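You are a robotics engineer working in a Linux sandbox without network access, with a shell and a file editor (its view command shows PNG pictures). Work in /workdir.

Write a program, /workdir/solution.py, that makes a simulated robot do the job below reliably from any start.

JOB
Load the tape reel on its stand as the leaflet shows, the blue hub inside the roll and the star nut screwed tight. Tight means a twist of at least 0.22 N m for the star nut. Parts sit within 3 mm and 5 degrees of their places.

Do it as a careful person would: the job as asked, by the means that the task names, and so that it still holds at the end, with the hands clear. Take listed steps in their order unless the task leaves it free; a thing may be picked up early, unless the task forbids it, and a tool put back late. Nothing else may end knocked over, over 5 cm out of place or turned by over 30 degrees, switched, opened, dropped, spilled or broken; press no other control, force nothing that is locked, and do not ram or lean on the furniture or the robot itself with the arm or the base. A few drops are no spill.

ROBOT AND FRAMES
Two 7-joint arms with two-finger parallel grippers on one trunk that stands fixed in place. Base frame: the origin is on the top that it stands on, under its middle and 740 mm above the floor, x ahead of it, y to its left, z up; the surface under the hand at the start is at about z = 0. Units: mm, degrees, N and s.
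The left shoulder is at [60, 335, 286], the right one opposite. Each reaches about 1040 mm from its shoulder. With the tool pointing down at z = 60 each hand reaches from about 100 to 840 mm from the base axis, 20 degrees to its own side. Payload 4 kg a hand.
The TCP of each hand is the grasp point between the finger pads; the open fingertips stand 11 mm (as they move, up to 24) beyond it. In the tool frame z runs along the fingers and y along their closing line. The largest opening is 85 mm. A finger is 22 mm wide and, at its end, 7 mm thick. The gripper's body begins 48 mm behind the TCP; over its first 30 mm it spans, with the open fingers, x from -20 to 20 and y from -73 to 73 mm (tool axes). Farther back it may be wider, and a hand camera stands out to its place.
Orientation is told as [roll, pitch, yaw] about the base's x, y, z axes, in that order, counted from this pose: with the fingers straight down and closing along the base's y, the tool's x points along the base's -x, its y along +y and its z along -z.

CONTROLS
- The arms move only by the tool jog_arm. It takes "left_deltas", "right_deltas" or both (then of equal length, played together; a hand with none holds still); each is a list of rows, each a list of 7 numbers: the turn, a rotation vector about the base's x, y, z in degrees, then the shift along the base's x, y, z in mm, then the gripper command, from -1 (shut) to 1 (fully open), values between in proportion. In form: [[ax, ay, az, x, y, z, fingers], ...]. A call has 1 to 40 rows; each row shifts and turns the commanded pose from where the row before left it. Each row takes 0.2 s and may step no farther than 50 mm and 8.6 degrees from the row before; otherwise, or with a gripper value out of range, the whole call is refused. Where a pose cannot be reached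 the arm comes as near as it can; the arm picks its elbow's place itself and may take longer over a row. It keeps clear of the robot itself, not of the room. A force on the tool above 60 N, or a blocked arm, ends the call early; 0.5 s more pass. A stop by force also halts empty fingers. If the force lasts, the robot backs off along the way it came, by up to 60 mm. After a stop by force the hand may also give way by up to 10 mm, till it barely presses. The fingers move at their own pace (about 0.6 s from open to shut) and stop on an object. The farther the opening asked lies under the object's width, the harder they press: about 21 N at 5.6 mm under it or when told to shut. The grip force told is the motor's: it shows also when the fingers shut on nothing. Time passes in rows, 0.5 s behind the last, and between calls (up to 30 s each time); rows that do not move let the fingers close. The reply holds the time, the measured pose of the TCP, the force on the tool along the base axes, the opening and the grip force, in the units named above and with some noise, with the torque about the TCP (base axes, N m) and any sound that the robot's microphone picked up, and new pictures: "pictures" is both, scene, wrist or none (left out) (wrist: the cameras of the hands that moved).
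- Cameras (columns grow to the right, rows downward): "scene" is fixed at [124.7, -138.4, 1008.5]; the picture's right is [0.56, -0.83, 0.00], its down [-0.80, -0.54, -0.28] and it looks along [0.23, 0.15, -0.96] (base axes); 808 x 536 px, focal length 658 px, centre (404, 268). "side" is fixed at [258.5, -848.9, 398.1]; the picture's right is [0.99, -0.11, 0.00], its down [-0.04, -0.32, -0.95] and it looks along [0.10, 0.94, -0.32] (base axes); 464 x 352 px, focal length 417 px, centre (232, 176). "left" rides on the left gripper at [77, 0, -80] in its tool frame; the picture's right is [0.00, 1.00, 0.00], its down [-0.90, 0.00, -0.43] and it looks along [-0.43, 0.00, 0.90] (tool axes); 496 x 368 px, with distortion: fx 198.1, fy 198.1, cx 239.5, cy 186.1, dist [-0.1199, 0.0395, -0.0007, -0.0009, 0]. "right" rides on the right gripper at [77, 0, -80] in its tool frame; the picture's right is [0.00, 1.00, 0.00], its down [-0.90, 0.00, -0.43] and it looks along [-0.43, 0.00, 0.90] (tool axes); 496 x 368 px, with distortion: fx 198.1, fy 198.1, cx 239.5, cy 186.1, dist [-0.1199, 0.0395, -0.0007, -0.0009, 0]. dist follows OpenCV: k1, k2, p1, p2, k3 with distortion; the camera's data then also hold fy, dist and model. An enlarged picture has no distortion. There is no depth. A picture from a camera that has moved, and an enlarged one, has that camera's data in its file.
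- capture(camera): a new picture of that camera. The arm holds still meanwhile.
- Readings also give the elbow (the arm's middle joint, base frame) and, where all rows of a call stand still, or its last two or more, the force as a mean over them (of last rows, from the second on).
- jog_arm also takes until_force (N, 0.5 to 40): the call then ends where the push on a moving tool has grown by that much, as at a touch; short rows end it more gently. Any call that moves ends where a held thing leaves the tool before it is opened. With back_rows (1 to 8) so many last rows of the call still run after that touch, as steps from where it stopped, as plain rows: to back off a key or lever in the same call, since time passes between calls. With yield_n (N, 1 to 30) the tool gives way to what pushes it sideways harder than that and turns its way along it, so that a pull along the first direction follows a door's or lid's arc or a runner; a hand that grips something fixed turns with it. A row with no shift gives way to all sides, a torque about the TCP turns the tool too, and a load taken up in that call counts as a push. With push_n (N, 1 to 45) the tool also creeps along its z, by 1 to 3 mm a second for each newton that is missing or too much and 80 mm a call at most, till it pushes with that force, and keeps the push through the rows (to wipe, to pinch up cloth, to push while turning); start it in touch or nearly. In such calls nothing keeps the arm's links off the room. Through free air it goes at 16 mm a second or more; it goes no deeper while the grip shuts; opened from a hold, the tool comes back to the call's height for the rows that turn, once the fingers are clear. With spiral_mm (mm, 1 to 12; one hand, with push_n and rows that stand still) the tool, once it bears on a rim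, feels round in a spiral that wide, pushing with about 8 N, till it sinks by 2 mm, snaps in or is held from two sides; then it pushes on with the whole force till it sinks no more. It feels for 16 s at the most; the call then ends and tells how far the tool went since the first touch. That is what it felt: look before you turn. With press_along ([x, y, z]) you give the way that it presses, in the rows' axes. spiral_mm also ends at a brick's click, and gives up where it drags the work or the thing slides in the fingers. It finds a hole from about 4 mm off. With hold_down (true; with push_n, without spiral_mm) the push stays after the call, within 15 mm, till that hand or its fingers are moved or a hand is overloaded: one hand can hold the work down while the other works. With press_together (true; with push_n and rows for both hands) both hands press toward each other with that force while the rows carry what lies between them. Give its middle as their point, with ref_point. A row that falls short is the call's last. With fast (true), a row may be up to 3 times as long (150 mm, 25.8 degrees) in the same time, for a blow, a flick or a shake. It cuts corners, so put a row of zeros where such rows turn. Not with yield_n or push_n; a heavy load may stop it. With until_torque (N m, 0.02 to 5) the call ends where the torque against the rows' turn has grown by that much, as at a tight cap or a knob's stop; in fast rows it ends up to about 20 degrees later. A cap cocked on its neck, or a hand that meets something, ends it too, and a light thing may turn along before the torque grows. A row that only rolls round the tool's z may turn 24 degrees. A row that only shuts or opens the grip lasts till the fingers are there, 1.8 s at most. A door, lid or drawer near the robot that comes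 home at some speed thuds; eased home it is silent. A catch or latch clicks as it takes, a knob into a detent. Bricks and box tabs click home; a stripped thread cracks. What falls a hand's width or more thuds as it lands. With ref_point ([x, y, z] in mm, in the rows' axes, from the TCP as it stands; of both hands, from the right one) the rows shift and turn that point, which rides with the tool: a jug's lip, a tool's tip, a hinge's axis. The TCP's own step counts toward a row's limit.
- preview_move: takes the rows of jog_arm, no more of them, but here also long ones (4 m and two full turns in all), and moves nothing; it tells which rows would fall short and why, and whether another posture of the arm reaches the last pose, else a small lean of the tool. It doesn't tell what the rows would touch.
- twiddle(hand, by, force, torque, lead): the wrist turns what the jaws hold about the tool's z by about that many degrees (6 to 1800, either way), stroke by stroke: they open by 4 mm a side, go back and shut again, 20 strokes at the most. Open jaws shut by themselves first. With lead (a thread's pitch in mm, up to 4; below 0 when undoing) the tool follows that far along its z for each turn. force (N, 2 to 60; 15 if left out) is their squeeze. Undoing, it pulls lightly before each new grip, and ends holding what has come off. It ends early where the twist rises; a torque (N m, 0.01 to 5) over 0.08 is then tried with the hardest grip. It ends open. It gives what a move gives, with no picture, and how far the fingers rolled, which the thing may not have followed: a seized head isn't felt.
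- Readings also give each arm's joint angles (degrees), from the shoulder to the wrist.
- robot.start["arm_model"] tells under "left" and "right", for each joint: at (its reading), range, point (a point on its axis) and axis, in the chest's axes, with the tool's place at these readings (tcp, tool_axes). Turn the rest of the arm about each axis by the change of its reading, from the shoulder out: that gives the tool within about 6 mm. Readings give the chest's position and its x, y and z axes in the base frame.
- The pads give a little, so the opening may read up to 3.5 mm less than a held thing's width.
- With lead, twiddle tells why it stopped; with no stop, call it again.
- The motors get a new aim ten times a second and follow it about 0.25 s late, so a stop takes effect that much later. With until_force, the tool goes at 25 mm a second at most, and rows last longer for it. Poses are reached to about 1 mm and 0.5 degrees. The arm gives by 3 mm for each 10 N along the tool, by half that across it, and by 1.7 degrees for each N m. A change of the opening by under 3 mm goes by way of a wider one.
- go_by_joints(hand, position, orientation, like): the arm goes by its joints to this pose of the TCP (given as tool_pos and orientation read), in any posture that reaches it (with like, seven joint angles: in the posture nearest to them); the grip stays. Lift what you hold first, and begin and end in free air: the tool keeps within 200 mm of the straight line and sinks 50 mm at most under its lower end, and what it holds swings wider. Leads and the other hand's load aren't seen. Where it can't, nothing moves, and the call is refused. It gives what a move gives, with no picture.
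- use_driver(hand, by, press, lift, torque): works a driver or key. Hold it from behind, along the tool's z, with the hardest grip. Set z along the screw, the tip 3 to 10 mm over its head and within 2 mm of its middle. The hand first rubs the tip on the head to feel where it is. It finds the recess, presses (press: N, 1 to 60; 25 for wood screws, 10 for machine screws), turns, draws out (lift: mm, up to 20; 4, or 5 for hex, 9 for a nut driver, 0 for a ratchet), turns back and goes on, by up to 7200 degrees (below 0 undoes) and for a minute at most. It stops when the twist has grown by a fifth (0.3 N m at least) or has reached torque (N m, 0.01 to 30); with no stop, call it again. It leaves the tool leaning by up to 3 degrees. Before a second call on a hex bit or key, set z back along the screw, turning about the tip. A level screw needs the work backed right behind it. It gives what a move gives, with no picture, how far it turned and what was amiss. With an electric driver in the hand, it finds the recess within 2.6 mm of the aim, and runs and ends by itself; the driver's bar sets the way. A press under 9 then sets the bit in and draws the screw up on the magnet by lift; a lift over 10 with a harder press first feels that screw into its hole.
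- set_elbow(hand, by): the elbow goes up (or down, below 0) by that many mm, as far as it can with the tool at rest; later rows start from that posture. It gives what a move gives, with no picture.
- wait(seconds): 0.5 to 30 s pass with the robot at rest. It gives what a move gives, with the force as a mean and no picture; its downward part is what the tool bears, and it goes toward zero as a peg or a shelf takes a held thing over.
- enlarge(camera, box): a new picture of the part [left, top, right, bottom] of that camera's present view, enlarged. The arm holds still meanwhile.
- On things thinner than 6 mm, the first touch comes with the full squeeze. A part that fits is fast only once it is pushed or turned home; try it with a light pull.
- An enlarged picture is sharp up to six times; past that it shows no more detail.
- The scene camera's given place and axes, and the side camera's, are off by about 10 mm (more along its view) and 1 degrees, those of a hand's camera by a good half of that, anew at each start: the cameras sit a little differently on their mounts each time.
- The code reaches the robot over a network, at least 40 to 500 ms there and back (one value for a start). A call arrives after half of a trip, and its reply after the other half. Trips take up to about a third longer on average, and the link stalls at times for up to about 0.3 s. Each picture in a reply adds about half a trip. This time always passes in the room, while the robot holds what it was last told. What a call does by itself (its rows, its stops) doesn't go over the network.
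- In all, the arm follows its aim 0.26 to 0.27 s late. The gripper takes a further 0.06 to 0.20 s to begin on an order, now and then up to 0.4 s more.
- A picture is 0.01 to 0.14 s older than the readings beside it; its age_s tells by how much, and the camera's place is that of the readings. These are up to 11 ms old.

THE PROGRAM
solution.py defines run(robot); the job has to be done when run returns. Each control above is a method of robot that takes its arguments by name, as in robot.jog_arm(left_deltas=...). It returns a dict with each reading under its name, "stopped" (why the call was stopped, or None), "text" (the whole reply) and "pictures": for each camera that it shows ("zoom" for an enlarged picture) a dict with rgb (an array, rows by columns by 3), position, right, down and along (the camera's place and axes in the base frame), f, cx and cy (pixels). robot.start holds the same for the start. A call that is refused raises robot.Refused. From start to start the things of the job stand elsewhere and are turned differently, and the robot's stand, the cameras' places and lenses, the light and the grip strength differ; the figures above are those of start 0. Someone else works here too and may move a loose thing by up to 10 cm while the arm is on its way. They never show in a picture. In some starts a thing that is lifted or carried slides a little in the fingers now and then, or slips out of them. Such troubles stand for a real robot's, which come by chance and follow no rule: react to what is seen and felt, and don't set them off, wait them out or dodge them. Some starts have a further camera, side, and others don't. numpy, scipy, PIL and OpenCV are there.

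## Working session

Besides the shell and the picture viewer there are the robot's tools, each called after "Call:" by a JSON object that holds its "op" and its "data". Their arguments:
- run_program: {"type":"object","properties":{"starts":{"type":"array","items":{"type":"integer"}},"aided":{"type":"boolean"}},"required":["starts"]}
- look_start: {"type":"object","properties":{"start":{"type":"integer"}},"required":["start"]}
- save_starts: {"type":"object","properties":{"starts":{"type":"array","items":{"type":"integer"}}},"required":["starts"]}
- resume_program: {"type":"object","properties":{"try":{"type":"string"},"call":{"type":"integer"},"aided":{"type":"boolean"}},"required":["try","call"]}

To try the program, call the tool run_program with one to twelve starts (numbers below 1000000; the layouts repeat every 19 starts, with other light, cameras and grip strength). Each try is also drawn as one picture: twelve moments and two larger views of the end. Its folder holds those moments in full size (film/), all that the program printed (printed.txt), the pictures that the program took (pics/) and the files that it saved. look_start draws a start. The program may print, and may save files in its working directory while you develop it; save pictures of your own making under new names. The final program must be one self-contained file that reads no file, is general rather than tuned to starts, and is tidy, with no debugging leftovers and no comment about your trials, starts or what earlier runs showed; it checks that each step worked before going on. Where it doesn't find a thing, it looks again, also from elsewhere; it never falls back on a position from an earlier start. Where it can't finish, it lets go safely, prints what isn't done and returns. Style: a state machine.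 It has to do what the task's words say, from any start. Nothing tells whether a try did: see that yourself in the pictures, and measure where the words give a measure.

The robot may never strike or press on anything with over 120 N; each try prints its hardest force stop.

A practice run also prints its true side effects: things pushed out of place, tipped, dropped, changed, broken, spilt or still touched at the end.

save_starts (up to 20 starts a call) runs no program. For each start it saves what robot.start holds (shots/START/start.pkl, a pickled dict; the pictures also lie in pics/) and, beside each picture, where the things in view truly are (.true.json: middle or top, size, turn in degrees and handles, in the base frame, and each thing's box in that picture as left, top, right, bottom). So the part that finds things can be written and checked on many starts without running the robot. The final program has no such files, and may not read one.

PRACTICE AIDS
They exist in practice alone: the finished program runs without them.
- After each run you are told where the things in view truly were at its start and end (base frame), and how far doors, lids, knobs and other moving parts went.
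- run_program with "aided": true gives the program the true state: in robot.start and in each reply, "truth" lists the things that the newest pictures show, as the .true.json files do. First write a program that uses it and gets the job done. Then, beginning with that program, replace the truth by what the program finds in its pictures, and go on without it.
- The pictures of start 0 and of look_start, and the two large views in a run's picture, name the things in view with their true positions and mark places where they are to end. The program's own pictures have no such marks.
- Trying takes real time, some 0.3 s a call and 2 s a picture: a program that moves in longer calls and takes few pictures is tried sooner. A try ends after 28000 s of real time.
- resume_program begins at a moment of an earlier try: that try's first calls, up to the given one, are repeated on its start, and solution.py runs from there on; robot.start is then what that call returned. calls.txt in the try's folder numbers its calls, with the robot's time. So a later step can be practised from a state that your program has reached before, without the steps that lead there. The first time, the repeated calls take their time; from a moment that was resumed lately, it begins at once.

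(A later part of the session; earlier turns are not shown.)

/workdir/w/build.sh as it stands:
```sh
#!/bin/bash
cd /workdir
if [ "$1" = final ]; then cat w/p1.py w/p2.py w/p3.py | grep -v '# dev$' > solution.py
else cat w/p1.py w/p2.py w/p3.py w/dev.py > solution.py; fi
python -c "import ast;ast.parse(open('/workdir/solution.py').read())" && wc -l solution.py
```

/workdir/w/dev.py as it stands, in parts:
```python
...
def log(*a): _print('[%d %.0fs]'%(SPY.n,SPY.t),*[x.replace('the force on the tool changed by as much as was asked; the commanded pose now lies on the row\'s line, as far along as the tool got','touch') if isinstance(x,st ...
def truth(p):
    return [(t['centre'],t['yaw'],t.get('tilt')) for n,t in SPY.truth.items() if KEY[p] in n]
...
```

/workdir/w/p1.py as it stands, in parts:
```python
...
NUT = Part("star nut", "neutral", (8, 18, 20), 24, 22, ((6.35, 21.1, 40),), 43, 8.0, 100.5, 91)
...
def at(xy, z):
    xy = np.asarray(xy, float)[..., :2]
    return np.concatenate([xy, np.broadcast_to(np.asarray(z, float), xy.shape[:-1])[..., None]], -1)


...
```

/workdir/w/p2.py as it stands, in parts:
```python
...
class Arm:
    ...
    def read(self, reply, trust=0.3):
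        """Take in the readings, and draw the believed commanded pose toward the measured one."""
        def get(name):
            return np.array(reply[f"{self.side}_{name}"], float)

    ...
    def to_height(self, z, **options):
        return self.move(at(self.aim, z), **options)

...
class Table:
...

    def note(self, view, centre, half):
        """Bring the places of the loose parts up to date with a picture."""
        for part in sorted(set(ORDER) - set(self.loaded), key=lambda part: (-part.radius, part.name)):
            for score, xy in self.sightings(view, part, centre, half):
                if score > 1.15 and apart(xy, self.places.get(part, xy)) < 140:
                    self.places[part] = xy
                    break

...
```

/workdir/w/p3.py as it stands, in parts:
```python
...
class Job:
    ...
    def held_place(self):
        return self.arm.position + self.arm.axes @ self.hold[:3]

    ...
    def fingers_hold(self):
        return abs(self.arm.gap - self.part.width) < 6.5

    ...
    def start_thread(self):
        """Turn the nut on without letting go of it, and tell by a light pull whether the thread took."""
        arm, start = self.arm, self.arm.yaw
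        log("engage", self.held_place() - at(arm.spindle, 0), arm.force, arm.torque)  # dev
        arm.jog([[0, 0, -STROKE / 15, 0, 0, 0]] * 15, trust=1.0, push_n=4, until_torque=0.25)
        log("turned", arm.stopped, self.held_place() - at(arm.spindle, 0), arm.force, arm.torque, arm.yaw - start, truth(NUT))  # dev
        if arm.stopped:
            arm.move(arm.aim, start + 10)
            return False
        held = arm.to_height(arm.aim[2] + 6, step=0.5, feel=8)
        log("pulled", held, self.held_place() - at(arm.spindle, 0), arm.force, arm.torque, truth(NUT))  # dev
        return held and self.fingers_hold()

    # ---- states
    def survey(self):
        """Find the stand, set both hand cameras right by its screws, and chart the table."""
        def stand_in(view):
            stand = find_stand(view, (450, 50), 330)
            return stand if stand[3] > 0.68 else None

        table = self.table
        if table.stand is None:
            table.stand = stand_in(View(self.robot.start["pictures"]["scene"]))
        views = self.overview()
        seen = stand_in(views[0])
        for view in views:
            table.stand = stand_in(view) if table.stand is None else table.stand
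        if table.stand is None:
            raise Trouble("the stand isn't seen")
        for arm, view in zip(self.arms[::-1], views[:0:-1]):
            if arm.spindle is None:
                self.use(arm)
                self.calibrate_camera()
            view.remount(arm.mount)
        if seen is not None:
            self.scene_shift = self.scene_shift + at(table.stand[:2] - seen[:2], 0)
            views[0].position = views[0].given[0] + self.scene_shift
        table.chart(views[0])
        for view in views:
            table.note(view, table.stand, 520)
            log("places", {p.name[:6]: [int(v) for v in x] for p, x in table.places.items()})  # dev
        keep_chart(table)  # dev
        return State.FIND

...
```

```bash
cd /workdir && for d in runs/019*; do echo $d; grep -E "engage|turned|pulled|TRIAL" $d/log.txt | grep -v "hold sunk" | cut -c1-200; done
```

```text
runs/019_start10
[53 128s] engage [  0.15  -0.07 100.07] [ 0.5 -0.2 -0.4] [-0.04 -0.04 -0.04]
[54 132s] turned None [-0.13 -0.89 99.47] [-1.  -0.8  3.9] [ 0.03 -0.01  0.02] -120.0 [([540.0, 18.0, 110.0], -94.0, 0)]
[55 135s] pulled True [-0.13 -0.88 99.47] [-0.2 -1.  -0.9] [-0.03 -0.05 -0.01] [([540.0, 18.0, 110.0], -94.0, 0)]
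[56 135s] TRIAL [0. 0.] True [([540.0, 18.0, 110.0], -94.0, 0)]
[64 152s] engage [ -0.    -0.08 100.16] [-1.6  0.6 -0.2] [ 0.02 -0.02  0.05]
[65 156s] turned None [-0.01 -0.59 99.56] [-3.5  0.9  4.5] [0.01 0.01 0.03] -120.20000000000002 [([540.0, 18.0, 110.0], -94.0, 0)]
[66 159s] pulled True [-0.06 -0.63 99.56] [-1.1 -0.6 -1.2] [-0.02 -0.03  0.03] [([540.0, 18.0, 110.0], -94.0, 0)]
[67 159s] TRIAL [1. 0.] True [([540.0, 18.0, 110.0], -94.0, 0)]
[75 176s] engage [ -0.07   0.11 101.68] [-0.6  0.4 -0.2] [0.01 0.   0.01]
[76 180s] turned None [-0.21 -0.78 99.98] [-1.3 -2.4  3.5] [0.04 0.03 0.04] -119.9 [([540.0, 18.0, 110.0], -93.0, 0)]
[77 183s] pulled False [-0.22 -0.74 99.98] [ 1.5 -3.9 -4.3] [ 0.04 -0.04  0.02] [([540.0, 18.0, 110.0], -93.0, 0)]
[78 183s] TRIAL [0.  1.5] False [([540.0, 18.0, 110.0], -93.0, 0)]
[85 196s] engage [ -0.06  -0.21 100.31] [ 3.5 -1.1 -0.4] [-0.01 -0.02  0.02]
[86 200s] turned None [-0.2  -0.39 99.81] [ 1.4 -0.7  4.6] [0.08 0.11 0.02] -119.9 [([540.0, 18.0, 110.0], -93.0, 0)]
[87 203s] pulled True [-0.19 -0.49 99.81] [ 2.7 -0.1  1. ] [ 0.02 -0.02 -0.02] [([540.0, 18.0, 110.0], -93.0, 0)]
[88 203s] TRIAL [-2.  0.] True [([540.0, 18.0, 110.0], -93.0, 0)]
[96 219s] engage [-0.22 -0.28 99.75] [0.2 2.2 0.2] [ 0.07  0.   -0.03]
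[97 223s] turned None [-0.03 -0.12 99.15] [-1.1  5.8  5.6] [-0.24  0.07  0.03] -120.00000000000003 [([540.0, 18.0, 110.0], -93.0, 0)]
[98 226s] pulled False [-0.03 -0.12 99.15] [ 1.9  1.9 -4.7] [-0.05 -0.04 -0.02] [([540.0, 18.0, 110.0], -93.0, 0)]
[99 226s] TRIAL [ 0.  -2.5] False [([540.0, 18.0, 110.0], -93.0, 0)]
runs/019_start13
[76 150s] engage [ 0.17  0.12 99.37] [-0.4  0.1 -1.3] [-0.05 -0.02 -0.03]
[77 153s] turned None [ 0.12  0.26 98.77] [1.3 0.7 5. ] [0.05 0.06 0.04] -119.8 [([332.0, 90.0, 110.0], 139.0, 0)]
[78 156s] pulled True [ 0.12  0.26 98.77] [ 0.6 -0.2  0.6] [0.   0.02 0.01] [([332.0, 90.0, 110.0], 139.0, 0)]
[79 156s] TRIAL [0. 0.] True [([332.0, 90.0, 110.0], 139.0, 0)]
[89 174s] engage [-0.1   0.18 99.25] [ 0.1  0.4 -0.7] [-0.1   0.   -0.04]
[90 178s] turned None [ 0.1   0.22 98.75] [-0.9  0.8  5.8] [0.01 0.06 0.01] -120.1 [([332.0, 90.0, 110.0], 139.0, 0)]
[91 181s] pulled True [ 0.1   0.22 98.75] [ 0.5  0.2 -0.5] [ 0.03  0.02 -0.04] [([332.0, 90.0, 110.0], 139.0, 0)]
[92 181s] TRIAL [1. 0.] True [([332.0, 90.0, 110.0], 139.0, 0)]
[100 197s] engage [ 0.07  0.14 99.25] [ 0.7 -0.6 -0.6] [-0.04 -0.02  0.  ]
[101 201s] turned None [ 0.23  0.16 98.65] [-0.6 -0.3  3.9] [0.   0.01 0.02] -119.89999999999995 [([332.0, 90.0, 110.0], 139.0, 0)]
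[102 204s] pulled True [ 0.23  0.16 98.65] [ 0.   0.2 -0.2] [-0.03  0.02  0.02] [([332.0, 90.0, 110.0], 139.0, 0)]
[103 204s] TRIAL [0.  1.5] True [([332.0, 90.0, 110.0], 139.0, 0)]
[111 220s] engage [-0.08 -0.1  99.21] [ 3.1 -0.3  0.6] [ 0.03  0.01 -0.04]
[112 224s] turned None [-0.07  0.18 98.61] [5.4 3.5 5.4] [ 0.06 -0.05 -0.01] -119.9 [([332.0, 90.0, 110.0], 139.0, 0)]
[113 226s] pulled True [ 0.04  0.23 98.6 ] [ 0.8 -0.2 -0.2] [-0.02 -0.04 -0.01] [([332.0, 90.0, 110.0], 139.0, 0)]
[114 226s] TRIAL [-2.  0.] True [([332.0, 90.0, 110.0], 139.0, 0)]
[124 244s] engage [ -0.32  -2.79 100.1 ] [-1.  0.  1.] [ 0.02  0.02 -0.02]
[125 248s] turned None [ -0.39  -4.19 100.  ] [-1.2  1.3  5. ] [0.04 0.01 0.05] -120.3 [([331.0, 86.0, 111.0], 139.0, 0)]
[126 251s] pulled False [ -0.39  -3.49 104.4 ] [0.4 0.5 1. ] [ 0.01 -0.03  0.03] [([331.0, 86.0, 115.0], 139.0, 0)]
[127 251s] TRIAL [ 0.  -2.5] False [([331.0, 86.0, 115.0], 139.0, 0)]
[134 263s] engage [  2.75   0.8  100.67] [-0.1  0.3  0.6] [-0.03  0.04  0.02]
[135 267s] turned None [ 0.11  0.49 99.37] [-4.3  1.2  3.1] [ 0.   -0.07  0.04] -119.99999999999999 [([332.0, 90.0, 110.0], 139.0, 0)]
[136 270s] pulled False [  2.56  -0.92 105.87] [ 0.2 -0.4 -0.4] [ 0.   -0.01 -0.02] [([334.0, 89.0, 117.0], 139.0, 0)]
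[137 270s] TRIAL [3. 0.] False [([334.0, 89.0, 117.0], 139.0, 0)]
[144 282s] engage [ 0.09 -0.27 99.48] [-0.5  1.5 -0.2] [-0.01  0.05  0.01]
[145 286s] turned None [-0.1   0.41 98.68] [0.9 3.  2.8] [0.   0.05 0.04] -119.79999999999998 [([332.0, 90.0, 110.0], 139.0, 0)]
[146 288s] pulled True [-0.15  0.42 98.68] [-0.4  1.  -0.5] [0.06 0.05 0.01] [([332.0, 90.0, 110.0], 139.0, 0)]
[147 288s] TRIAL [0. 0.] True [([332.0, 90.0, 110.0], 139.0, 0)]
[155 304s] engage [ -0.49   0.17 100.63] [ 0.2 -0.3 -1.3] [0.04 0.02 0.  ]
[156 308s] turned None [ 0.12  0.24 98.62] [4.3 2.9 1.9] [-0.01  0.07  0.01] -119.79999999999998 [([332.0, 90.0, 110.0], 139.0, 0)]
[157 311s] pulled True [ 0.12  0.34 98.62] [ 2.3 -0.3 -0.3] [ 0.03  0.   -0.01] [([332.0, 90.0, 110.0], 139.0, 0)]
[158 311s] TRIAL [-0.7  0.7] True [([332.0, 90.0, 110.0], 139.0, 0)]
runs/019_start3
[55 121s] engage [  0.58   0.3  100.14] [-0.4 -0.2 -0.4] [-0.03  0.    0.01]
[56 125s] turned None [-0.19 -0.49 99.64] [-3.1 -0.9  2.4] [ 0.04  0.02 -0.01] -120.4 [([332.0, 90.0, 110.0], -41.0, 0)]
[57 128s] pulled True [-0.19 -0.49 99.64] [-1.  -0.4  0.5] [-0.03  0.01 -0.03] [([332.0, 90.0, 110.0], -41.0, 0)]
[58 128s] TRIAL [0. 0.] True [([332.0, 90.0, 110.0], -41.0, 0)]
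[66 144s] engage [ 0.76  0.4  99.94] [-0.4 -0.6  0.1] [-0.02  0.01  0.  ]
[67 148s] turned None [-0.22 -0.81 99.44] [-4.  -2.3  3.6] [ 0.07 -0.01  0.03] -120.19999999999999 [([332.0, 90.0, 110.0], -42.0, 0)]
[68 151s] pulled True [-0.17 -0.8  99.34] [-3.2 -1.9  1.3] [ 0.01  0.04 -0.01] [([332.0, 90.0, 110.0], -42.0, 0)]
[69 151s] TRIAL [1. 0.] True [([332.0, 90.0, 110.0], -42.0, 0)]
[77 167s] engage [  0.79   0.97 102.07] [-0.2 -0.3 -0.6] [ 0.   -0.01  0.03]
[78 170s] turned None [-0.33 -0.72 99.87] [-4.1 -4.2  5.1] [-0.14  0.15  0.06] -119.99999999999999 [([332.0, 90.0, 110.0], -41.0, 0)]
[79 173s] pulled True [-0.33 -0.72 99.87] [-0.5 -0.9 -1. ] [0.03 0.04 0.  ] [([332.0, 90.0, 110.0], -41.0, 0)]
[80 173s] TRIAL [0.  1.5] True [([332.0, 90.0, 110.0], -41.0, 0)]
[88 189s] engage [ -1.97  -0.48 101.37] [-0.2  0.4  0.5] [ 0.   -0.02  0.03]
[89 193s] turned None [-0.49 -0.49 99.87] [ 2.9 -1.4  1.3] [-0.03 -0.14  0.01] -120.0 [([332.0, 90.0, 110.0], -41.0, 0)]
[90 195s] pulled True [-0.54 -0.5  99.87] [ 1.8 -1.1  0. ] [ 0.02 -0.01  0.02] [([332.0, 90.0, 110.0], -41.0, 0)]
[91 195s] TRIAL [-2.  0.] True [([332.0, 90.0, 110.0], -41.0, 0)]
[99 211s] engage [  0.29  -2.53 100.75] [-0.7  0.3 -0.8] [ 0.    0.   -0.02]
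[100 215s] turned None [-0.17 -0.18 99.65] [-0.9  3.6  3.3] [ 0.19 -0.06  0.07] -120.30000000000001 [([332.0, 90.0, 110.0], -42.0, 0)]
[101 218s] pulled True [-0.26 -0.12 99.65] [-1.3  1.6  0.1] [-0.01 -0.04  0.03] [([332.0, 90.0, 110.0], -42.0, 0)]
[102 218s] TRIAL [ 0.  -2.5] True [([332.0, 90.0, 110.0], -42.0, 0)]
[110 234s] engage [  3.1   -0.54 100.68] [ 0.1 -0.1  0.2] [ 0.02 -0.01  0.03]
[111 238s] turned None [  3.37  -1.19 100.58] [ 0.2 -0.2  3.9] [0.02 0.04 0.02] -120.19999999999999 [([335.0, 89.0, 111.0], -42.0, 0)]
[112 241s] pulled False [  2.81  -0.17 104.08] [-0.3  0.8 -0.4] [ 0.01 -0.05  0.01] [([335.0, 90.0, 115.0], -42.0, 0)]
[113 241s] TRIAL [3. 0.] False [([335.0, 90.0, 115.0], -42.0, 0)]
[120 252s] engage [  0.49   0.01 100.01] [0.1 0.1 0.6] [ 0.04 -0.02  0.03]
[121 256s] turned None [-0.11 -0.41 99.21] [ 0.1 -0.4  6.4] [0.04 0.11 0.02] -120.09999999999998 [([332.0, 90.0, 110.0], -42.0, 0)]
[122 258s] pulled True [-0.1  -0.41 99.21] [ 0.8 -0.9  0.1] [ 0.01  0.   -0.07] [([332.0, 90.0, 110.0], -42.0, 0)]
[123 258s] TRIAL [0. 0.] True [([332.0, 90.0, 110.0], -42.0, 0)]
[132 276s] engage [ 0.18  0.2  99.86] [ 0.7 -0.2  0.1] [ 0.01 -0.02  0.  ]
[133 279s] turned None [-0.02 -0.13 99.06] [ 1.8 -1.7  4.4] [-0.16  0.19  0.02] -120.1 [([332.0, 90.0, 110.0], -42.0, 0)]
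[134 282s] pulled True [-0.09 -0.17 99.06] [ 0.4 -3.1  0.3] [-0.01 -0.01  0.02] [([332.0, 90.0, 110.0], -42.0, 0)]
[135 282s] TRIAL [-0.7  0.7] True [([332.0, 90.0, 110.0], -42.0, 0)]
runs/019_start9
[55 117s] engage [ 0.5   0.28 99.4 ] [ 1.2 -1.4  0. ] [ 0.06 -0.05 -0.01]
[56 120s] turned None [ 0.23 -0.13 98.9 ] [-1.3 -3.5  4.1] [0.05 0.02 0.04] -120.0 [([282.0, 140.0, 110.0], 79.0, 0)]
[57 123s] pulled True [ 0.23 -0.13 98.9 ] [0.9 0.6 0.1] [-0.01  0.    0.02] [([282.0, 140.0, 110.0], 79.0, 0)]
[58 123s] TRIAL [0. 0.] True [([282.0, 140.0, 110.0], 79.0, 0)]
[66 138s] engage [ 0.51  0.19 99.59] [-0.1  0.5  0.6] [0.03 0.03 0.  ]
[67 142s] turned None [-0.1  -0.59 98.99] [-2.5 -2.5  3.1] [-0.01  0.03  0.04] -119.80000000000001 [([282.0, 140.0, 110.0], 79.0, 0)]
[68 144s] pulled True [-0.11 -0.59 98.99] [-0.9 -0.6  0.3] [0.01 0.   0.02] [([282.0, 140.0, 110.0], 79.0, 0)]
[69 144s] TRIAL [1. 0.] True [([282.0, 140.0, 110.0], 79.0, 0)]
[77 160s] engage [ 0.56  0.26 99.46] [-1.1 -3.5 -0.3] [ 0.    0.01 -0.02]
[78 164s] turned None [-0.13 -0.52 99.07] [ 0.3 -5.6 -0.3] [ 0.15  0.15 -0.01] -119.80000000000001 [([282.0, 140.0, 110.0], 80.0, 0)]
[79 165s] pulled True [-0.14 -0.47 99.07] [ 2.  -3.8 -0.2] [ 0.    0.05 -0.02] [([282.0, 140.0, 110.0], 79.0, 0)]
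[80 165s] TRIAL [0.  1.5] True [([282.0, 140.0, 110.0], 79.0, 0)]
[88 180s] engage [  0.3    0.37 100.09] [ 2.1 -0.3  0.2] [-0.04 -0.03  0.01]
[89 184s] turned None [ 0.38 -0.09 99.49] [ 3.7 -0.7  3.6] [ 0.04  0.17 -0.02] -119.69999999999999 [([282.0, 140.0, 110.0], 79.0, 0)]
[90 186s] pulled True [ 0.38 -0.09 99.49] [ 2.8 -0.5 -1.6] [ 0.02  0.04 -0.04] [([282.0, 140.0, 110.0], 79.0, 0)]
[91 186s] TRIAL [-2.  0.] True [([282.0, 140.0, 110.0], 79.0, 0)]
[101 203s] engage [  0.6   -2.86 100.33] [ 0.  -0.1 -0.4] [0.02 0.01 0.  ]
[102 207s] turned None [  0.37  -3.37 100.23] [-0.6  0.6  3.7] [0.07 0.06 0.01] -120.0 [([282.0, 137.0, 111.0], 79.0, 1)]
[103 210s] pulled False [  0.22  -2.68 104.83] [ 0.1 -0.4  0.2] [ 0.   -0.01 -0.01] [([282.0, 137.0, 116.0], 79.0, 1)]
[104 210s] TRIAL [ 0.  -2.5] False [([282.0, 137.0, 116.0], 79.0, 1)]
[111 221s] engage [  3.61  -0.22 100.5 ] [ 0.2  0.6 -0.2] [0.01 0.04 0.02]
[112 224s] turned None [  4.14  -0.6  100.6 ] [-0.3 -0.5  3.8] [-0.02  0.04 -0.02] -120.49999999999999 [([286.0, 139.0, 111.0], 79.0, 0)]
[113 227s] pulled False [  2.64  -1.1  105.2 ] [-0.3  0.3  0.4] [ 0.01 -0.02  0.01] [([285.0, 139.0, 116.0], 79.0, 0)]
[114 227s] TRIAL [3. 0.] False [([284.0, 139.0, 116.0], 79.0, 0)]
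[120 237s] engage [ 0.09  0.11 99.49] [0.2 0.1 0.3] [ 0.01  0.   -0.01]
[121 241s] turned None [ 0.27 -0.09 98.7 ] [-1.9  1.4  3.8] [0.   0.01 0.01] -120.1 [([282.0, 140.0, 110.0], 79.0, 0)]
[122 244s] pulled True [ 0.27 -0.09 98.8 ] [-0.7  0.2 -1.2] [ 0.03  0.04 -0.02] [([282.0, 140.0, 110.0], 79.0, 0)]
[123 244s] TRIAL [0. 0.] True [([282.0, 140.0, 110.0], 79.0, 0)]
[131 259s] engage [ 0.2   0.17 99.42] [-0.1 -1.   0.6] [0.05 0.02 0.03]
[132 263s] turned None [ 0.19 -0.04 98.92] [2.7 0.3 5.5] [0.05 0.05 0.04] -119.80000000000001 [([282.0, 140.0, 110.0], 79.0, 0)]
[133 265s] pulled True [ 0.29 -0.04 98.92] [ 0.  -0.1 -0.7] [ 0.02  0.01 -0.03] [([282.0, 140.0, 110.0], 79.0, 0)]
[134 265s] TRIAL [-0.7  0.7] True [([282.0, 140.0, 110.0], 79.0, 0)]
```

```bash
cd /workdir && python - <<'E'
import re
p=open('w/p3.py').read()
p=p.replace('''        held = arm.to_height(arm.aim[2] + 6, step=0.5, feel=8)
        log("pulled", held, self.held_place() - at(arm.spindle, 0), arm.force, arm.torque, truth(NUT))  # dev
        return held and self.fingers_hold()
''','''        height = arm.position[2]
        arm.to_height(arm.aim[2] + 6, step=0.5, feel=8)
        log("pulled", self.held_place() - at(arm.spindle, 0), arm.force, arm.torque, truth(NUT))  # dev
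        return arm.position[2] < height + 1.5 and self.fingers_hold()
''')
p=p.replace('''            table.note(view, table.stand, 520)
''','''            table.note(view, table.stand, 520, drift=140 if view is views[0] else 0)
''')
open('w/p3.py','w').write(p)
p=open('w/p2.py').read()
p=p.replace('''    def note(self, view, centre, half):
        """Bring the places of the loose parts up to date with a picture."""''','''    def note(self, view, centre, half, drift=140):
        """Take the places of loose parts from a picture: new ones, and those within drift of the known."""''')
p=p.replace('''self.places.get(part, xy)) < 140:''','''self.places.get(part, xy)) <= drift:''')
open('w/p2.py','w').write(p)
E
w/build.sh
```

```text
1330 solution.py
```

Call:
{"op": "run_program", "data": {"starts": [3,5,7,9,10,11,15,16,17,19,20,21], "aided": true}}

```text
start 3: the program ran to its end; ended at 643 s after 300 calls; force stops 0; side effects: none; picture: runs/020_start3/film.png
truly, at the start (base frame, mm): cork brake ring middle [430.0, 130.0, 5.0], turned -133.0 degrees; grey flange middle [248.0, 307.0, 8.0], turned -81.0 degrees; fresh tape roll middle [448.0, 277.0, 10.0], turned -73.0 degrees; blue core hub middle [205.0, -13.0, 17.0], turned -1.0 degrees; white flange middle [296.0, -269.0, 8.0], turned -111.0 degrees; thrust collar middle [210.0, 133.0, 6.0], turned 38.0 degrees; star nut middle [469.0, -86.0, 11.0], turned 3.0 degrees; leaflet middle [659.0, 33.0, 133.0], turned -86.0 degrees
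truly, at the end (base frame, mm): cork brake ring middle [332.0, 90.0, 35.0], turned -133.0 degrees; grey flange middle [332.0, 90.0, 48.0], turned -82.0 degrees; fresh tape roll middle [332.0, 90.0, 53.0], turned -73.0 degrees; blue core hub middle [332.0, 90.0, 60.0], turned -1.0 degrees; white flange middle [332.0, 90.0, 71.0], turned -111.0 degrees; thrust collar middle [332.0, 90.0, 85.0], turned 38.0 degrees; star nut middle [332.0, 90.0, 101.0], turned 54.0 degrees
[75] set_down: the left arm was stopped: stopped in row 8 (left hand): the held thing left the tool; the commanded pose is now the measured one
[300] The reel is loaded and the star nut is tight.

start 5: the program ran to its end; ended at 822 s after 355 calls; force stops 0; side effects: none; picture: runs/020_start5/film.png
truly, at the start (base frame, mm): cork brake ring middle [421.0, 99.0, 5.0], turned -20.0 degrees; grey flange middle [241.0, -217.0, 8.0], turned 22.0 degrees; fresh tape roll middle [312.0, 98.0, 10.0], turned -174.0 degrees; blue core hub middle [529.0, -209.0, 17.0], turned 30.0 degrees; white flange middle [756.0, 171.0, 8.0], turned 175.0 degrees; thrust collar middle [568.0, -48.0, 6.0], turned -49.0 degrees; star nut middle [596.0, 49.0, 11.0], turned -105.0 degrees; leaflet middle [408.0, 313.0, 133.0], turned -5.0 degrees
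truly, at the end (base frame, mm): cork brake ring middle [460.0, -18.0, 35.0], turned -19.0 degrees; grey flange middle [460.0, -18.0, 48.0], turned 22.0 degrees; fresh tape roll middle [460.0, -18.0, 53.0], turned -174.0 degrees; blue core hub middle [460.0, -18.0, 60.0], turned 28.0 degrees; white flange middle [460.0, -17.0, 71.0], turned 174.0 degrees; thrust collar middle [460.0, -18.0, 85.0], turned -51.0 degrees; star nut middle [460.0, -18.0, 101.0], turned -43.0 degrees; leaflet middle [408.0, 313.0, 133.0], turned -5.0 degrees
[151] carry: the blue hub is no longer between the fingers
[355] The reel is loaded and the star nut is tight.

start 7: the program ran to its end; ended at 666 s after 312 calls; force stops 0; side effects: none; picture: runs/020_start7/film.png
truly, at the start (base frame, mm): cork brake ring middle [465.0, 214.0, 5.0], turned -2.0 degrees; grey flange middle [420.0, 380.0, 8.0], turned 26.0 degrees; fresh tape roll middle [447.0, -7.0, 10.0], turned 81.0 degrees; blue core hub middle [230.0, 192.0, 17.0], turned -118.0 degrees; white flange middle [307.0, -226.0, 8.0], turned 16.0 degrees; thrust collar middle [196.0, -33.0, 6.0], turned -146.0 degrees; star nut middle [211.0, 76.0, 11.0], turned -17.0 degrees; leaflet middle [654.0, 117.0, 133.0], turned -89.0 degrees
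truly, at the end (base frame, mm): cork brake ring middle [332.0, 90.0, 35.0], turned -2.0 degrees; grey flange middle [332.0, 90.0, 48.0], turned 23.0 degrees; fresh tape roll middle [332.0, 90.0, 53.0], turned 81.0 degrees; blue core hub middle [332.0, 90.0, 60.0], turned -118.0 degrees; white flange middle [332.0, 90.0, 71.0], turned 12.0 degrees; thrust collar middle [332.0, 90.0, 85.0], turned -152.0 degrees; star nut middle [332.0, 90.0, 101.0], turned -83.0 degrees
[169] grasp: the white flange is no longer where it was
[312] The reel is loaded and the star nut is tight.

start 9: the program ran to its end; ended at 722 s after 368 calls; force stops 0; side effects: none; picture: runs/020_start9/film.png
truly, at the start (base frame, mm): cork brake ring middle [185.0, 222.0, 5.0], turned 135.0 degrees; grey flange middle [271.0, 467.0, 8.0], turned -60.0 degrees; fresh tape roll middle [384.0, 297.0, 10.0], turned 94.0 degrees; blue core hub middle [400.0, 160.0, 17.0], turned -138.0 degrees; white flange middle [324.0, -286.0, 8.0], turned 34.0 degrees; thrust collar middle [377.0, -62.0, 6.0], turned -134.0 degrees; star nut middle [285.0, -12.0, 11.0], turned 147.0 degrees; leaflet middle [580.0, 67.0, 133.0], turned -89.0 degrees
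truly, at the end (base frame, mm): cork brake ring middle [282.0, 140.0, 35.0], turned 156.0 degrees; grey flange middle [282.0, 140.0, 48.0], turned -38.0 degrees; fresh tape roll middle [282.0, 140.0, 53.0], turned 117.0 degrees; blue core hub middle [282.0, 140.0, 60.0], turned -120.0 degrees; white flange middle [282.0, 140.0, 71.0], turned 53.0 degrees; thrust collar middle [282.0, 140.0, 85.0], turned -134.0 degrees; star nut middle [282.0, 140.0, 101.0], turned 161.0 degrees
[100] carry: the left arm was stopped: stopped in row 9 (left hand): the held thing left the tool; the commanded pose is now the measured one
[238] carry: the right arm fell short of [328.  42.  34.]
[368] The reel is loaded and the star nut is tight.

start 10: the program ran to its end; ended at 655 s after 281 calls; force stops 0; side effects: none; picture: runs/020_start10/film.png
truly, at the start (base frame, mm): cork brake ring middle [511.0, -98.0, 5.0], turned 98.0 degrees; grey flange middle [713.0, 148.0, 8.0], turned -120.0 degrees; fresh tape roll middle [695.0, -48.0, 10.0], turned 180.0 degrees; blue core hub middle [551.0, 127.0, 17.0], turned 129.0 degrees; white flange middle [241.0, -60.0, 8.0], turned 21.0 degrees; thrust collar middle [398.0, 127.0, 6.0], turned 141.0 degrees; star nut middle [392.0, -25.0, 11.0], turned -24.0 degrees; leaflet middle [500.0, -320.0, 133.0], turned -177.0 degrees
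truly, at the end (base frame, mm): cork brake ring middle [540.0, 18.0, 35.0], turned 97.0 degrees; grey flange middle [540.0, 18.0, 48.0], turned -120.0 degrees; fresh tape roll middle [540.0, 18.0, 53.0], turned 179.0 degrees; blue core hub middle [540.0, 18.0, 60.0], turned 129.0 degrees; white flange middle [540.0, 18.0, 71.0], turned 20.0 degrees; thrust collar middle [540.0, 18.0, 85.0], turned 141.0 degrees; star nut middle [540.0, 18.0, 101.0], turned -2.0 degrees; leaflet middle [500.0, -320.0, 133.0], turned -177.0 degrees
[281] The reel is loaded and the star nut is tight.

start 11: the program ran to its end; ended at 674 s after 315 calls; force stops 0; side effects: none; picture: runs/020_start11/film.png
truly, at the start (base frame, mm): cork brake ring middle [173.0, 243.0, 5.0], turned 30.0 degrees; grey flange middle [316.0, 420.0, 8.0], turned -103.0 degrees; fresh tape roll middle [422.0, 250.0, 10.0], turned -90.0 degrees; blue core hub middle [221.0, -26.0, 17.0], turned -173.0 degrees; white flange middle [447.0, -217.0, 8.0], turned -132.0 degrees; thrust collar middle [234.0, 125.0, 6.0], turned -36.0 degrees; star nut middle [471.0, 106.0, 11.0], turned -116.0 degrees; leaflet middle [668.0, 119.0, 133.0], turned -86.0 degrees
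truly, at the end (base frame, mm): cork brake ring middle [332.0, 90.0, 35.0], turned 30.0 degrees; grey flange middle [332.0, 90.0, 48.0], turned -103.0 degrees; fresh tape roll middle [332.0, 90.0, 53.0], turned -90.0 degrees; blue core hub middle [332.0, 90.0, 60.0], turned -172.0 degrees; white flange middle [332.0, 90.0, 71.0], turned -132.0 degrees; thrust collar middle [332.0, 90.0, 85.0], turned -36.0 degrees; star nut middle [332.0, 90.0, 101.0], turned -120.0 degrees
[315] The reel is loaded and the star nut is tight.

start 15: the program ran to its end; ended at 815 s after 401 calls; force stops 0; side effects: none; picture: runs/020_start15/film.png
truly, at the start (base frame, mm): cork brake ring middle [450.0, -151.0, 5.0], turned -176.0 degrees; grey flange middle [190.0, -134.0, 8.0], turned 158.0 degrees; fresh tape roll middle [212.0, 83.0, 10.0], turned 128.0 degrees; blue core hub middle [614.0, -2.0, 17.0], turned -86.0 degrees; white flange middle [790.0, -65.0, 8.0], turned -72.0 degrees; thrust collar middle [408.0, 129.0, 6.0], turned 166.0 degrees; star nut middle [693.0, 140.0, 11.0], turned -142.0 degrees; leaflet middle [576.0, 305.0, 133.0], turned 6.0 degrees
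truly, at the end (base frame, mm): cork brake ring middle [460.0, -18.0, 35.0], turned -177.0 degrees; grey flange middle [460.0, -18.0, 48.0], turned 159.0 degrees; fresh tape roll middle [460.0, -18.0, 53.0], turned 129.0 degrees; blue core hub middle [460.0, -18.0, 60.0], turned -86.0 degrees; white flange middle [459.0, -18.0, 71.0], turned -80.0 degrees; thrust collar middle [460.0, -18.0, 85.0], turned 154.0 degrees; star nut middle [460.0, -18.0, 101.0], turned -123.0 degrees; leaflet middle [576.0, 305.0, 133.0], turned 6.0 degrees
[174] set_down: the right arm was stopped: stopped in row 7 (right hand): the held thing left the tool; the commanded pose is now the measured one
[195] carry: the white flange is no longer between the fingers
[214] carry: the right arm was stopped: stopped in row 7 (right hand): the held thing left the tool; the commanded pose is now the measured one
[232] carry: the right arm was stopped: stopped in row 7 (right hand): the held thing left the tool; the commanded pose is now the measured one
[283] carry: the left arm was stopped: stopped in row 3 (left hand): the held thing left the tool; the commanded pose is now the measured one
[401] The reel is loaded and the star nut is tight.

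start 16: the program ran to its end; ended at 1015 s after 523 calls; force stops 0; side effects: none; picture: runs/020_start16/film.png
truly, at the start (base frame, mm): cork brake ring middle [442.0, 119.0, 5.0], turned -22.0 degrees; grey flange middle [310.0, -177.0, 8.0], turned -15.0 degrees; fresh tape roll middle [316.0, 25.0, 10.0], turned -12.0 degrees; blue core hub middle [604.0, -35.0, 17.0], turned 61.0 degrees; white flange middle [763.0, 183.0, 8.0], turned -100.0 degrees; thrust collar middle [508.0, -101.0, 6.0], turned 176.0 degrees; star nut middle [705.0, -184.0, 11.0], turned -25.0 degrees; leaflet middle [423.0, 300.0, 133.0], turned 8.0 degrees
truly, at the end (base frame, mm): cork brake ring middle [460.0, -18.0, 35.0], turned -20.0 degrees; grey flange middle [460.0, -18.0, 48.0], turned -12.0 degrees; fresh tape roll middle [460.0, -18.0, 53.0], turned -12.0 degrees; blue core hub middle [460.0, -18.0, 60.0], turned 62.0 degrees; white flange middle [459.0, -18.0, 71.0], turned -96.0 degrees; thrust collar middle [460.0, -18.0, 85.0], turned 169.0 degrees; star nut middle [460.0, -18.0, 101.0], turned 18.0 degrees; leaflet middle [423.0, 300.0, 133.0], turned 8.0 degrees
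[19] survey: the right camera doesn't make out the stand's screws
[38] survey: the right camera doesn't make out the stand's screws
[57] survey: the right camera doesn't make out the stand's screws
[76] survey: the right camera doesn't make out the stand's screws
[95] survey: the right camera doesn't make out the stand's screws
[114] survey: the right camera doesn't make out the stand's screws
[133] survey: the right camera doesn't make out the stand's screws
[152] survey: the right camera doesn't make out the stand's screws
[171] survey: the right camera doesn't make out the stand's screws
[357] carry: the left arm was stopped: stopped in row 8 (left hand): the held thing left the tool; the commanded pose is now the measured one
[408] carry: the left arm was stopped: stopped in row 7 (left hand): the held thing left the tool; the commanded pose is now the measured one
[523] The reel is loaded and the star nut is tight.

start 17: the program ran to its end; ended at 717 s after 399 calls; force stops 0; side effects: none; picture: runs/020_start17/film.png
truly, at the start (base frame, mm): cork brake ring middle [318.0, -87.0, 5.0], turned 130.0 degrees; grey flange middle [139.0, -11.0, 8.0], turned -96.0 degrees; fresh tape roll middle [386.0, 86.0, 10.0], turned 167.0 degrees; blue core hub middle [503.0, -165.0, 17.0], turned 77.0 degrees; white flange middle [825.0, -6.0, 8.0], turned -17.0 degrees; thrust collar middle [604.0, -129.0, 6.0], turned 21.0 degrees; star nut middle [695.0, 50.0, 11.0], turned 23.0 degrees; leaflet middle [515.0, 308.0, 133.0], turned -2.0 degrees
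truly, at the end (base frame, mm): cork brake ring middle [460.0, -18.0, 35.0], turned 130.0 degrees; grey flange middle [460.0, -18.0, 48.0], turned -91.0 degrees; fresh tape roll middle [460.0, -19.0, 53.0], turned 167.0 degrees; blue core hub middle [460.0, -18.0, 60.0], turned 76.0 degrees; white flange middle [587.0, -76.0, 16.0], turned -18.0 degrees; thrust collar middle [604.0, -129.0, 6.0], turned 21.0 degrees; star nut middle [695.0, 50.0, 11.0], turned 23.0 degrees; leaflet middle [515.0, 308.0, 133.0], turned -2.0 degrees
[175] set_down: the right arm was stopped: stopped in row 9 (right hand): the held thing left the tool; the commanded pose is now the measured one
[217] carry: the right arm was stopped: stopped in row 8 (right hand): the held thing left the tool; the commanded pose is now the measured one
[274] find: the white flange isn't seen anywhere
[334] find: the white flange isn't seen anywhere
[391] find: the white flange isn't seen anywhere
[399] Not done: white flange, thrust collar, star nut

start 19: the program ran to its end; ended at 641 s after 306 calls; force stops 0; side effects: none; picture: runs/020_start19/film.png
truly, at the start (base frame, mm): cork brake ring middle [434.0, 265.0, 5.0], turned 2.0 degrees; grey flange middle [141.0, 116.0, 8.0], turned 73.0 degrees; fresh tape roll middle [445.0, 114.0, 10.0], turned 163.0 degrees; blue core hub middle [428.0, -29.0, 17.0], turned -91.0 degrees; white flange middle [331.0, -289.0, 8.0], turned -20.0 degrees; thrust collar middle [220.0, -46.0, 6.0], turned 100.0 degrees; star nut middle [485.0, -113.0, 11.0], turned -89.0 degrees; leaflet middle [658.0, -108.0, 133.0], turned -87.0 degrees
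truly, at the end (base frame, mm): cork brake ring middle [332.0, -110.0, 35.0], turned 3.0 degrees; grey flange middle [332.0, -110.0, 48.0], turned 72.0 degrees; fresh tape roll middle [332.0, -110.0, 53.0], turned 163.0 degrees; blue core hub middle [332.0, -110.0, 60.0], turned -90.0 degrees; white flange middle [332.0, -111.0, 71.0], turned -20.0 degrees; thrust collar middle [332.0, -110.0, 85.0], turned 100.0 degrees; star nut middle [332.0, -110.0, 101.0], turned -42.0 degrees
[226] grasp: the star nut is no longer where it was
[306] The reel is loaded and the star nut is tight.

start 20: the program ran to its end; ended at 851 s after 334 calls; force stops 0; side effects: none; picture: runs/020_start20/film.png
truly, at the start (base frame, mm): cork brake ring middle [305.0, 64.0, 5.0], turned 22.0 degrees; grey flange middle [462.0, 529.0, 8.0], turned -108.0 degrees; fresh tape roll middle [370.0, 344.0, 10.0], turned -115.0 degrees; blue core hub middle [209.0, 383.0, 17.0], turned -179.0 degrees; white flange middle [155.0, -130.0, 8.0], turned -103.0 degrees; thrust collar middle [399.0, 52.0, 6.0], turned 32.0 degrees; star nut middle [362.0, -36.0, 11.0], turned -64.0 degrees; leaflet middle [649.0, 177.0, 133.0], turned -87.0 degrees
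truly, at the end (base frame, mm): cork brake ring middle [332.0, 190.0, 35.0], turned 21.0 degrees; grey flange middle [332.0, 190.0, 48.0], turned -109.0 degrees; fresh tape roll middle [332.0, 190.0, 53.0], turned -115.0 degrees; blue core hub middle [332.0, 190.0, 60.0], turned 179.0 degrees; white flange middle [332.0, 190.0, 71.0], turned -103.0 degrees; thrust collar middle [332.0, 190.0, 85.0], turned 48.0 degrees; star nut middle [332.0, 190.0, 101.0], turned -21.0 degrees
[219] carry: the right arm was stopped: stopped in row 7 (right hand): the held thing left the tool; the commanded pose is now the measured one
[334] The reel is loaded and the star nut is tight.

start 21: the program ran to its end; ended at 860 s after 350 calls; force stops 0; side effects: none; picture: runs/020_start21/film.png
truly, at the start (base frame, mm): cork brake ring middle [311.0, -79.0, 5.0], turned -166.0 degrees; grey flange middle [165.0, -100.0, 8.0], turned 161.0 degrees; fresh tape roll middle [234.0, 86.0, 10.0], turned 157.0 degrees; blue core hub middle [694.0, 107.0, 17.0], turned 117.0 degrees; white flange middle [813.0, -134.0, 8.0], turned 177.0 degrees; thrust collar middle [634.0, -31.0, 6.0], turned -51.0 degrees; star nut middle [410.0, 76.0, 11.0], turned 49.0 degrees; leaflet middle [455.0, 311.0, 133.0], turned 5.0 degrees
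truly, at the end (base frame, mm): cork brake ring middle [460.0, -18.0, 35.0], turned -165.0 degrees; grey flange middle [460.0, -18.0, 48.0], turned 158.0 degrees; fresh tape roll middle [460.0, -18.0, 53.0], turned 158.0 degrees; blue core hub middle [460.0, -18.0, 60.0], turned 116.0 degrees; white flange middle [460.0, -18.0, 71.0], turned 178.0 degrees; thrust collar middle [460.0, -18.0, 85.0], turned -51.0 degrees; star nut middle [460.0, -18.0, 101.0], turned 16.0 degrees; leaflet middle [455.0, 311.0, 133.0], turned 5.0 degrees
[75] grasp: the grey flange is no longer where it was
[157] carry: the left arm was stopped: stopped in row 8 (left hand): the held thing left the tool; the commanded pose is now the measured one
[350] The reel is loaded and the star nut is tight.
```

```bash
cd /workdir; sed -n '/FIND white/,$p' runs/020_start17/log.txt | cut -c1-260 | head -120
```

```text
[159 266s] == FIND white flange
[159 266s] plan [16.8, 'right', 203.9, 28.0]
[162 270s] found [824.61  -6.56   0.     0.     0.    42.82] 0.98 [([825.0, -6.0, 8.0], -17.0, 0)]
[162 270s] == GRASP white flange
[162 270s] plan [16.8, 'right', 203.1, 28.0]
[166 277s] again [824.99  -6.59   0.     0.     0.    42.86] 0.97 [([825.0, -6.0, 8.0], -17.0, 0)]
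[173 285s] again [825.94  -6.66   0.     0.     0.    42.77] 0.92 [([826.0, -6.0, 8.0], -17.0, 0)]
[173 285s] grip [  11.43    0.43  -27.96    0.    -28.   -160.35] 43.2
[173 285s] == SET_DOWN white flange
[173 285s] spot [ 700. -170.]
[175 289s] stop stopped in row 9 (right hand): the held thing left the tool; the commanded pose is now the measured one [ 713.19 -149.55   38.23] [ 0.3 -0.3 -0.7] [0.04 0.06 0.03] 0.2
[175 289s] !! set_down: the right arm was stopped: stopped in row 9 (right hand): the held thing left the tool; the commanded pose is now the measured one
[175 289s] == RECOVER white flange
[175 289s] LOST at [ 716.36 -148.71    8.2 ] 0.2
[180 295s] now [([781.0, -74.0, 8.0], -15.0, 0)]
[180 295s] == FIND white flange
[180 295s] plan [0.0, 'right', 195.7, 0.0]
[182 298s] plan [9.6, 'right', 199.7, 16.0]
[185 302s] found [780.49 -74.4    0.     0.     0.    44.69] 1.0 [([781.0, -74.0, 8.0], -15.0, 0)]
[185 302s] == GRASP white flange
[185 302s] plan [9.6, 'right', 199.7, 16.0]
[189 309s] again [780.46 -74.38   0.     0.     0.    44.66] 0.97 [([781.0, -74.0, 8.0], -15.0, 0)]
[195 317s] again [780.6  -74.64   0.     0.     0.    44.67] 0.94 [([781.0, -74.0, 8.0], -15.0, 0)]
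[195 317s] grip [   7.44   -0.06  -29.21    0.    -16.   -155.08] 43.8
[195 317s] == SET_DOWN white flange
[195 317s] spot [ 700. -170.]
[199 324s] stop stopped in row 9 (right hand): touch [ 698.69 -170.45   30.03] [ 0.4 -0.1 -0.3] [ 0.01 -0.06 -0.02] 43.8
[199 324s] set down at -0.1001392030522652
[203 330s] == FIND white flange
[203 330s] plan [0.0, 'right', 194.3, 0.0]
[206 332s] found [ 699.42 -170.43    0.      0.      0.     44.14] 1.0 [([700.0, -169.0, 8.0], -16.0, 0)]
[206 332s] == GRASP white flange
[206 332s] plan [0.0, 'right', 194.3, 0.0]
[210 341s] again [ 699.6  -170.13    0.      0.      0.     44.14] 0.97 [([700.0, -169.0, 8.0], -16.0, 0)]
[215 350s] again [ 699.64 -169.74    0.      0.      0.     44.14] 0.96 [([700.0, -169.0, 8.0], -16.0, 0)]
[215 350s] grip [   0.15    0.25  -27.33    0.     -0.   -150.12] 44.0
[215 350s] == CARRY white flange
[217 355s] stop stopped in row 8 (right hand): the held thing left the tool; the commanded pose is now the measured one [588.49 -99.15  50.73] [-0.6  0.2  0.7] [-0.04 -0.03  0.05] 0.0
[217 355s] !! carry: the right arm was stopped: stopped in row 8 (right hand): the held thing left the tool; the commanded pose is now the measured one
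[217 355s] == RECOVER white flange
[217 355s] LOST at [588.24 -99.52  23.4 ] 0.0
[222 361s] now [([587.0, -76.0, 16.0], -18.0, 7)]
[222 361s] == FIND white flange
[222 361s] plan [50.5, 'right', 283.8, 0.0]
[225 365s] found [587.89 -78.28   0.     0.     0.    42.55] 0.45 [([587.0, -76.0, 16.0], -18.0, 7)]
[228 374s] lead 1.1052170991897583 [588.76 -82.12]
[228 374s] plan [2.1, 'right', 280.4, 0.0]
[231 378s] found [586.76 -78.03   0.     0.     0.    42.2 ] 0.47 [([587.0, -76.0, 16.0], -18.0, 7)]
[234 390s] lead 1.1736078262329102 [588.76 -79.12]
[234 390s] plan [2.0, 'right', 285.6, 0.0]
[237 396s] found [586.81 -78.08   0.     0.     0.    42.36] 0.5 [([587.0, -76.0, 16.0], -18.0, 7)]
[239 406s] elbow [ 272.4 -270.7  644.5]
[240 407s]    -> [ 259.5 -257.8  652.1]
[241 407s] lead 1.0872668027877808 [591.76 -82.12]
[241 407s] plan [2.2, 'right', 275.3, 0.0]
[244 410s] found [586.61 -77.87   0.     0.     0.    41.91] 0.47 [([587.0, -76.0, 16.0], -18.0, 7)]
[251 422s] lead 1.2368829250335693 [585.76 -73.12]
[251 422s] plan [3.1, 'left', 137.3, 0.0]
[255 430s] found [584.05 -74.66   0.     0.     0.    44.82] 0.43 [([587.0, -76.0, 16.0], -18.0, 7)]
[258 438s] lead 1.1649458408355713 [588.76 -76.12]
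[258 438s] plan [0.4, 'left', 132.3, 0.0]
[261 442s] found [584.1  -74.63   0.     0.     0.    44.82] 0.44 [([587.0, -76.0, 16.0], -18.0, 7)]
[263 450s] elbow [311.4 260.7 614.4]
[264 452s]    -> [266.9 228.6 637.8]
[265 452s] lead 1.091309905052185 [591.76 -76.12]
[265 452s] plan [0.5, 'left', 127.4, 0.0]
[268 456s] found [584.14 -74.36   0.     0.     0.    44.76] 0.43 [([587.0, -76.0, 16.0], -18.0, 7)]
[271 465s] lead 1.056861400604248 [588.76 -79.12]
[271 465s] plan [0.5, 'left', 122.1, 0.0]
[274 470s] found [584.82 -74.25   0.     0.     0.    44.85] 0.45 [([587.0, -76.0, 16.0], -18.0, 7)]
[274 470s] !! find: the white flange isn't seen anywhere
[274 470s] == RECOVER white flange
[279 477s] now [([587.0, -76.0, 16.0], -18.0, 7)]
[279 477s] == FIND white flange
[279 477s] plan [0.3, 'left', 131.9, 0.0]
[282 478s] found [584.29 -74.45   0.     0.     0.    45.28] 0.45 [([587.0, -76.0, 16.0], -18.0, 7)]
[285 485s] lead 1.161181092262268 [588.76 -76.12]
[285 485s] plan [0.4, 'left', 132.3, 0.0]
[288 488s] found [584.33 -74.44   0.     0.     0.    43.87] 0.42 [([587.0, -76.0, 16.0], -18.0, 7)]
[291 496s] lead 1.0931572914123535 [591.76 -76.12]
[291 496s] plan [0.5, 'left', 127.4, 0.0]
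[294 501s] found [584.36 -74.68   0.     0.     0.    44.93] 0.46 [([587.0, -76.0, 16.0], -18.0, 7)]
[297 510s] lead 1.0578548908233643 [588.76 -79.12]
[297 510s] plan [0.5, 'left', 122.1, 0.0]
[300 515s] found [584.58 -74.15   0.     0.     0.    43.83] 0.41 [([587.0, -76.0, 16.0], -18.0, 7)]
[307 527s] lead 1.2397934198379517 [585.76 -73.12]
[307 527s] plan [3.1, 'left', 137.3, 0.0]
[311 535s] found [584.18 -74.78   0.     0.     0.    44.53] 0.45 [([587.0, -76.0, 16.0], -18.0, 7)]
[318 554s] lead 1.1037269830703735 [588.76 -82.12]
[318 554s] plan [2.1, 'right', 280.4, 0.0]
[321 557s] found [587.09 -77.93   0.     0.     0.    42.2 ] 0.46 [([587.0, -76.0, 16.0], -18.0, 7)]
[324 568s] lead 1.171263575553894 [588.76 -79.12]
[324 568s] plan [2.0, 'right', 285.6, 0.0]
[327 574s] found [586.73 -78.13   0.     0.     0.    42.12] 0.46 [([587.0, -76.0, 16.0], -18.0, 7)]
[329 582s] elbow [ 294.1 -281.8  634.8]
[330 584s]    -> [ 223.8 -224.2  655.9]
[331 584s] lead 1.0801644325256348 [591.76 -82.12]
[331 584s] plan [2.2, 'right', 275.3, 0.0]
[334 588s] found [586.68 -78.06   0.     0.     0.    41.85] 0.48 [([587.0, -76.0, 16.0], -18.0, 7)]
[334 588s] !! find: the white flange isn't seen anywhere
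[334 588s] == RECOVER white flange
[339 595s] now [([587.0, -76.0, 16.0], -18.0, 7)]
[339 595s] == FIND white flange
[339 595s] plan [2.0, 'right', 125.8, 0.0]
[342 601s] found [584.76 -74.09   0.     0.     0.    44.09] 0.46 [([587.0, -76.0, 16.0], -18.0, 7)]
[345 608s] lead 1.1099750995635986 [588.76 -82.12]
[345 608s] plan [2.1, 'right', 280.4, 0.0]
[348 612s] found [586.9  -78.12   0.     0.     0.    42.13] 0.49 [([587.0, -76.0, 16.0], -18.0, 7)]
[350 622s] elbow [ 164.9 -126.5  640.5]
[351 624s]    -> [ 187.1 -174.3  656.4]
[352 624s] lead 1.1702700853347778 [588.76 -79.12]
[352 624s] plan [2.0, 'right', 285.6, 0.0]
[355 631s] found [586.62 -78.18   0.     0.     0.    41.53] 0.5 [([587.0, -76.0, 16.0], -18.0, 7)]
[358 638s] lead 1.038039207458496 [588.76 -79.12]
[358 638s] plan [2.0, 'right', 285.6, 0.0]
[361 641s] found [586.97 -78.05   0.     0.     0.    42.43] 0.48 [([587.0, -76.0, 16.0], -18.0, 7)]
[368 654s] lead 1.237379550933838 [585.76 -73.12]
[368 654s] plan [3.1, 'left', 137.3, 0.0]
[372 661s] found [584.31 -74.85   0.     0.     0.    44.54] 0.43 [([587.0, -76.0, 16.0], -18.0, 7)]
[375 669s] lead 1.1634557247161865 [588.76 -76.12]
```

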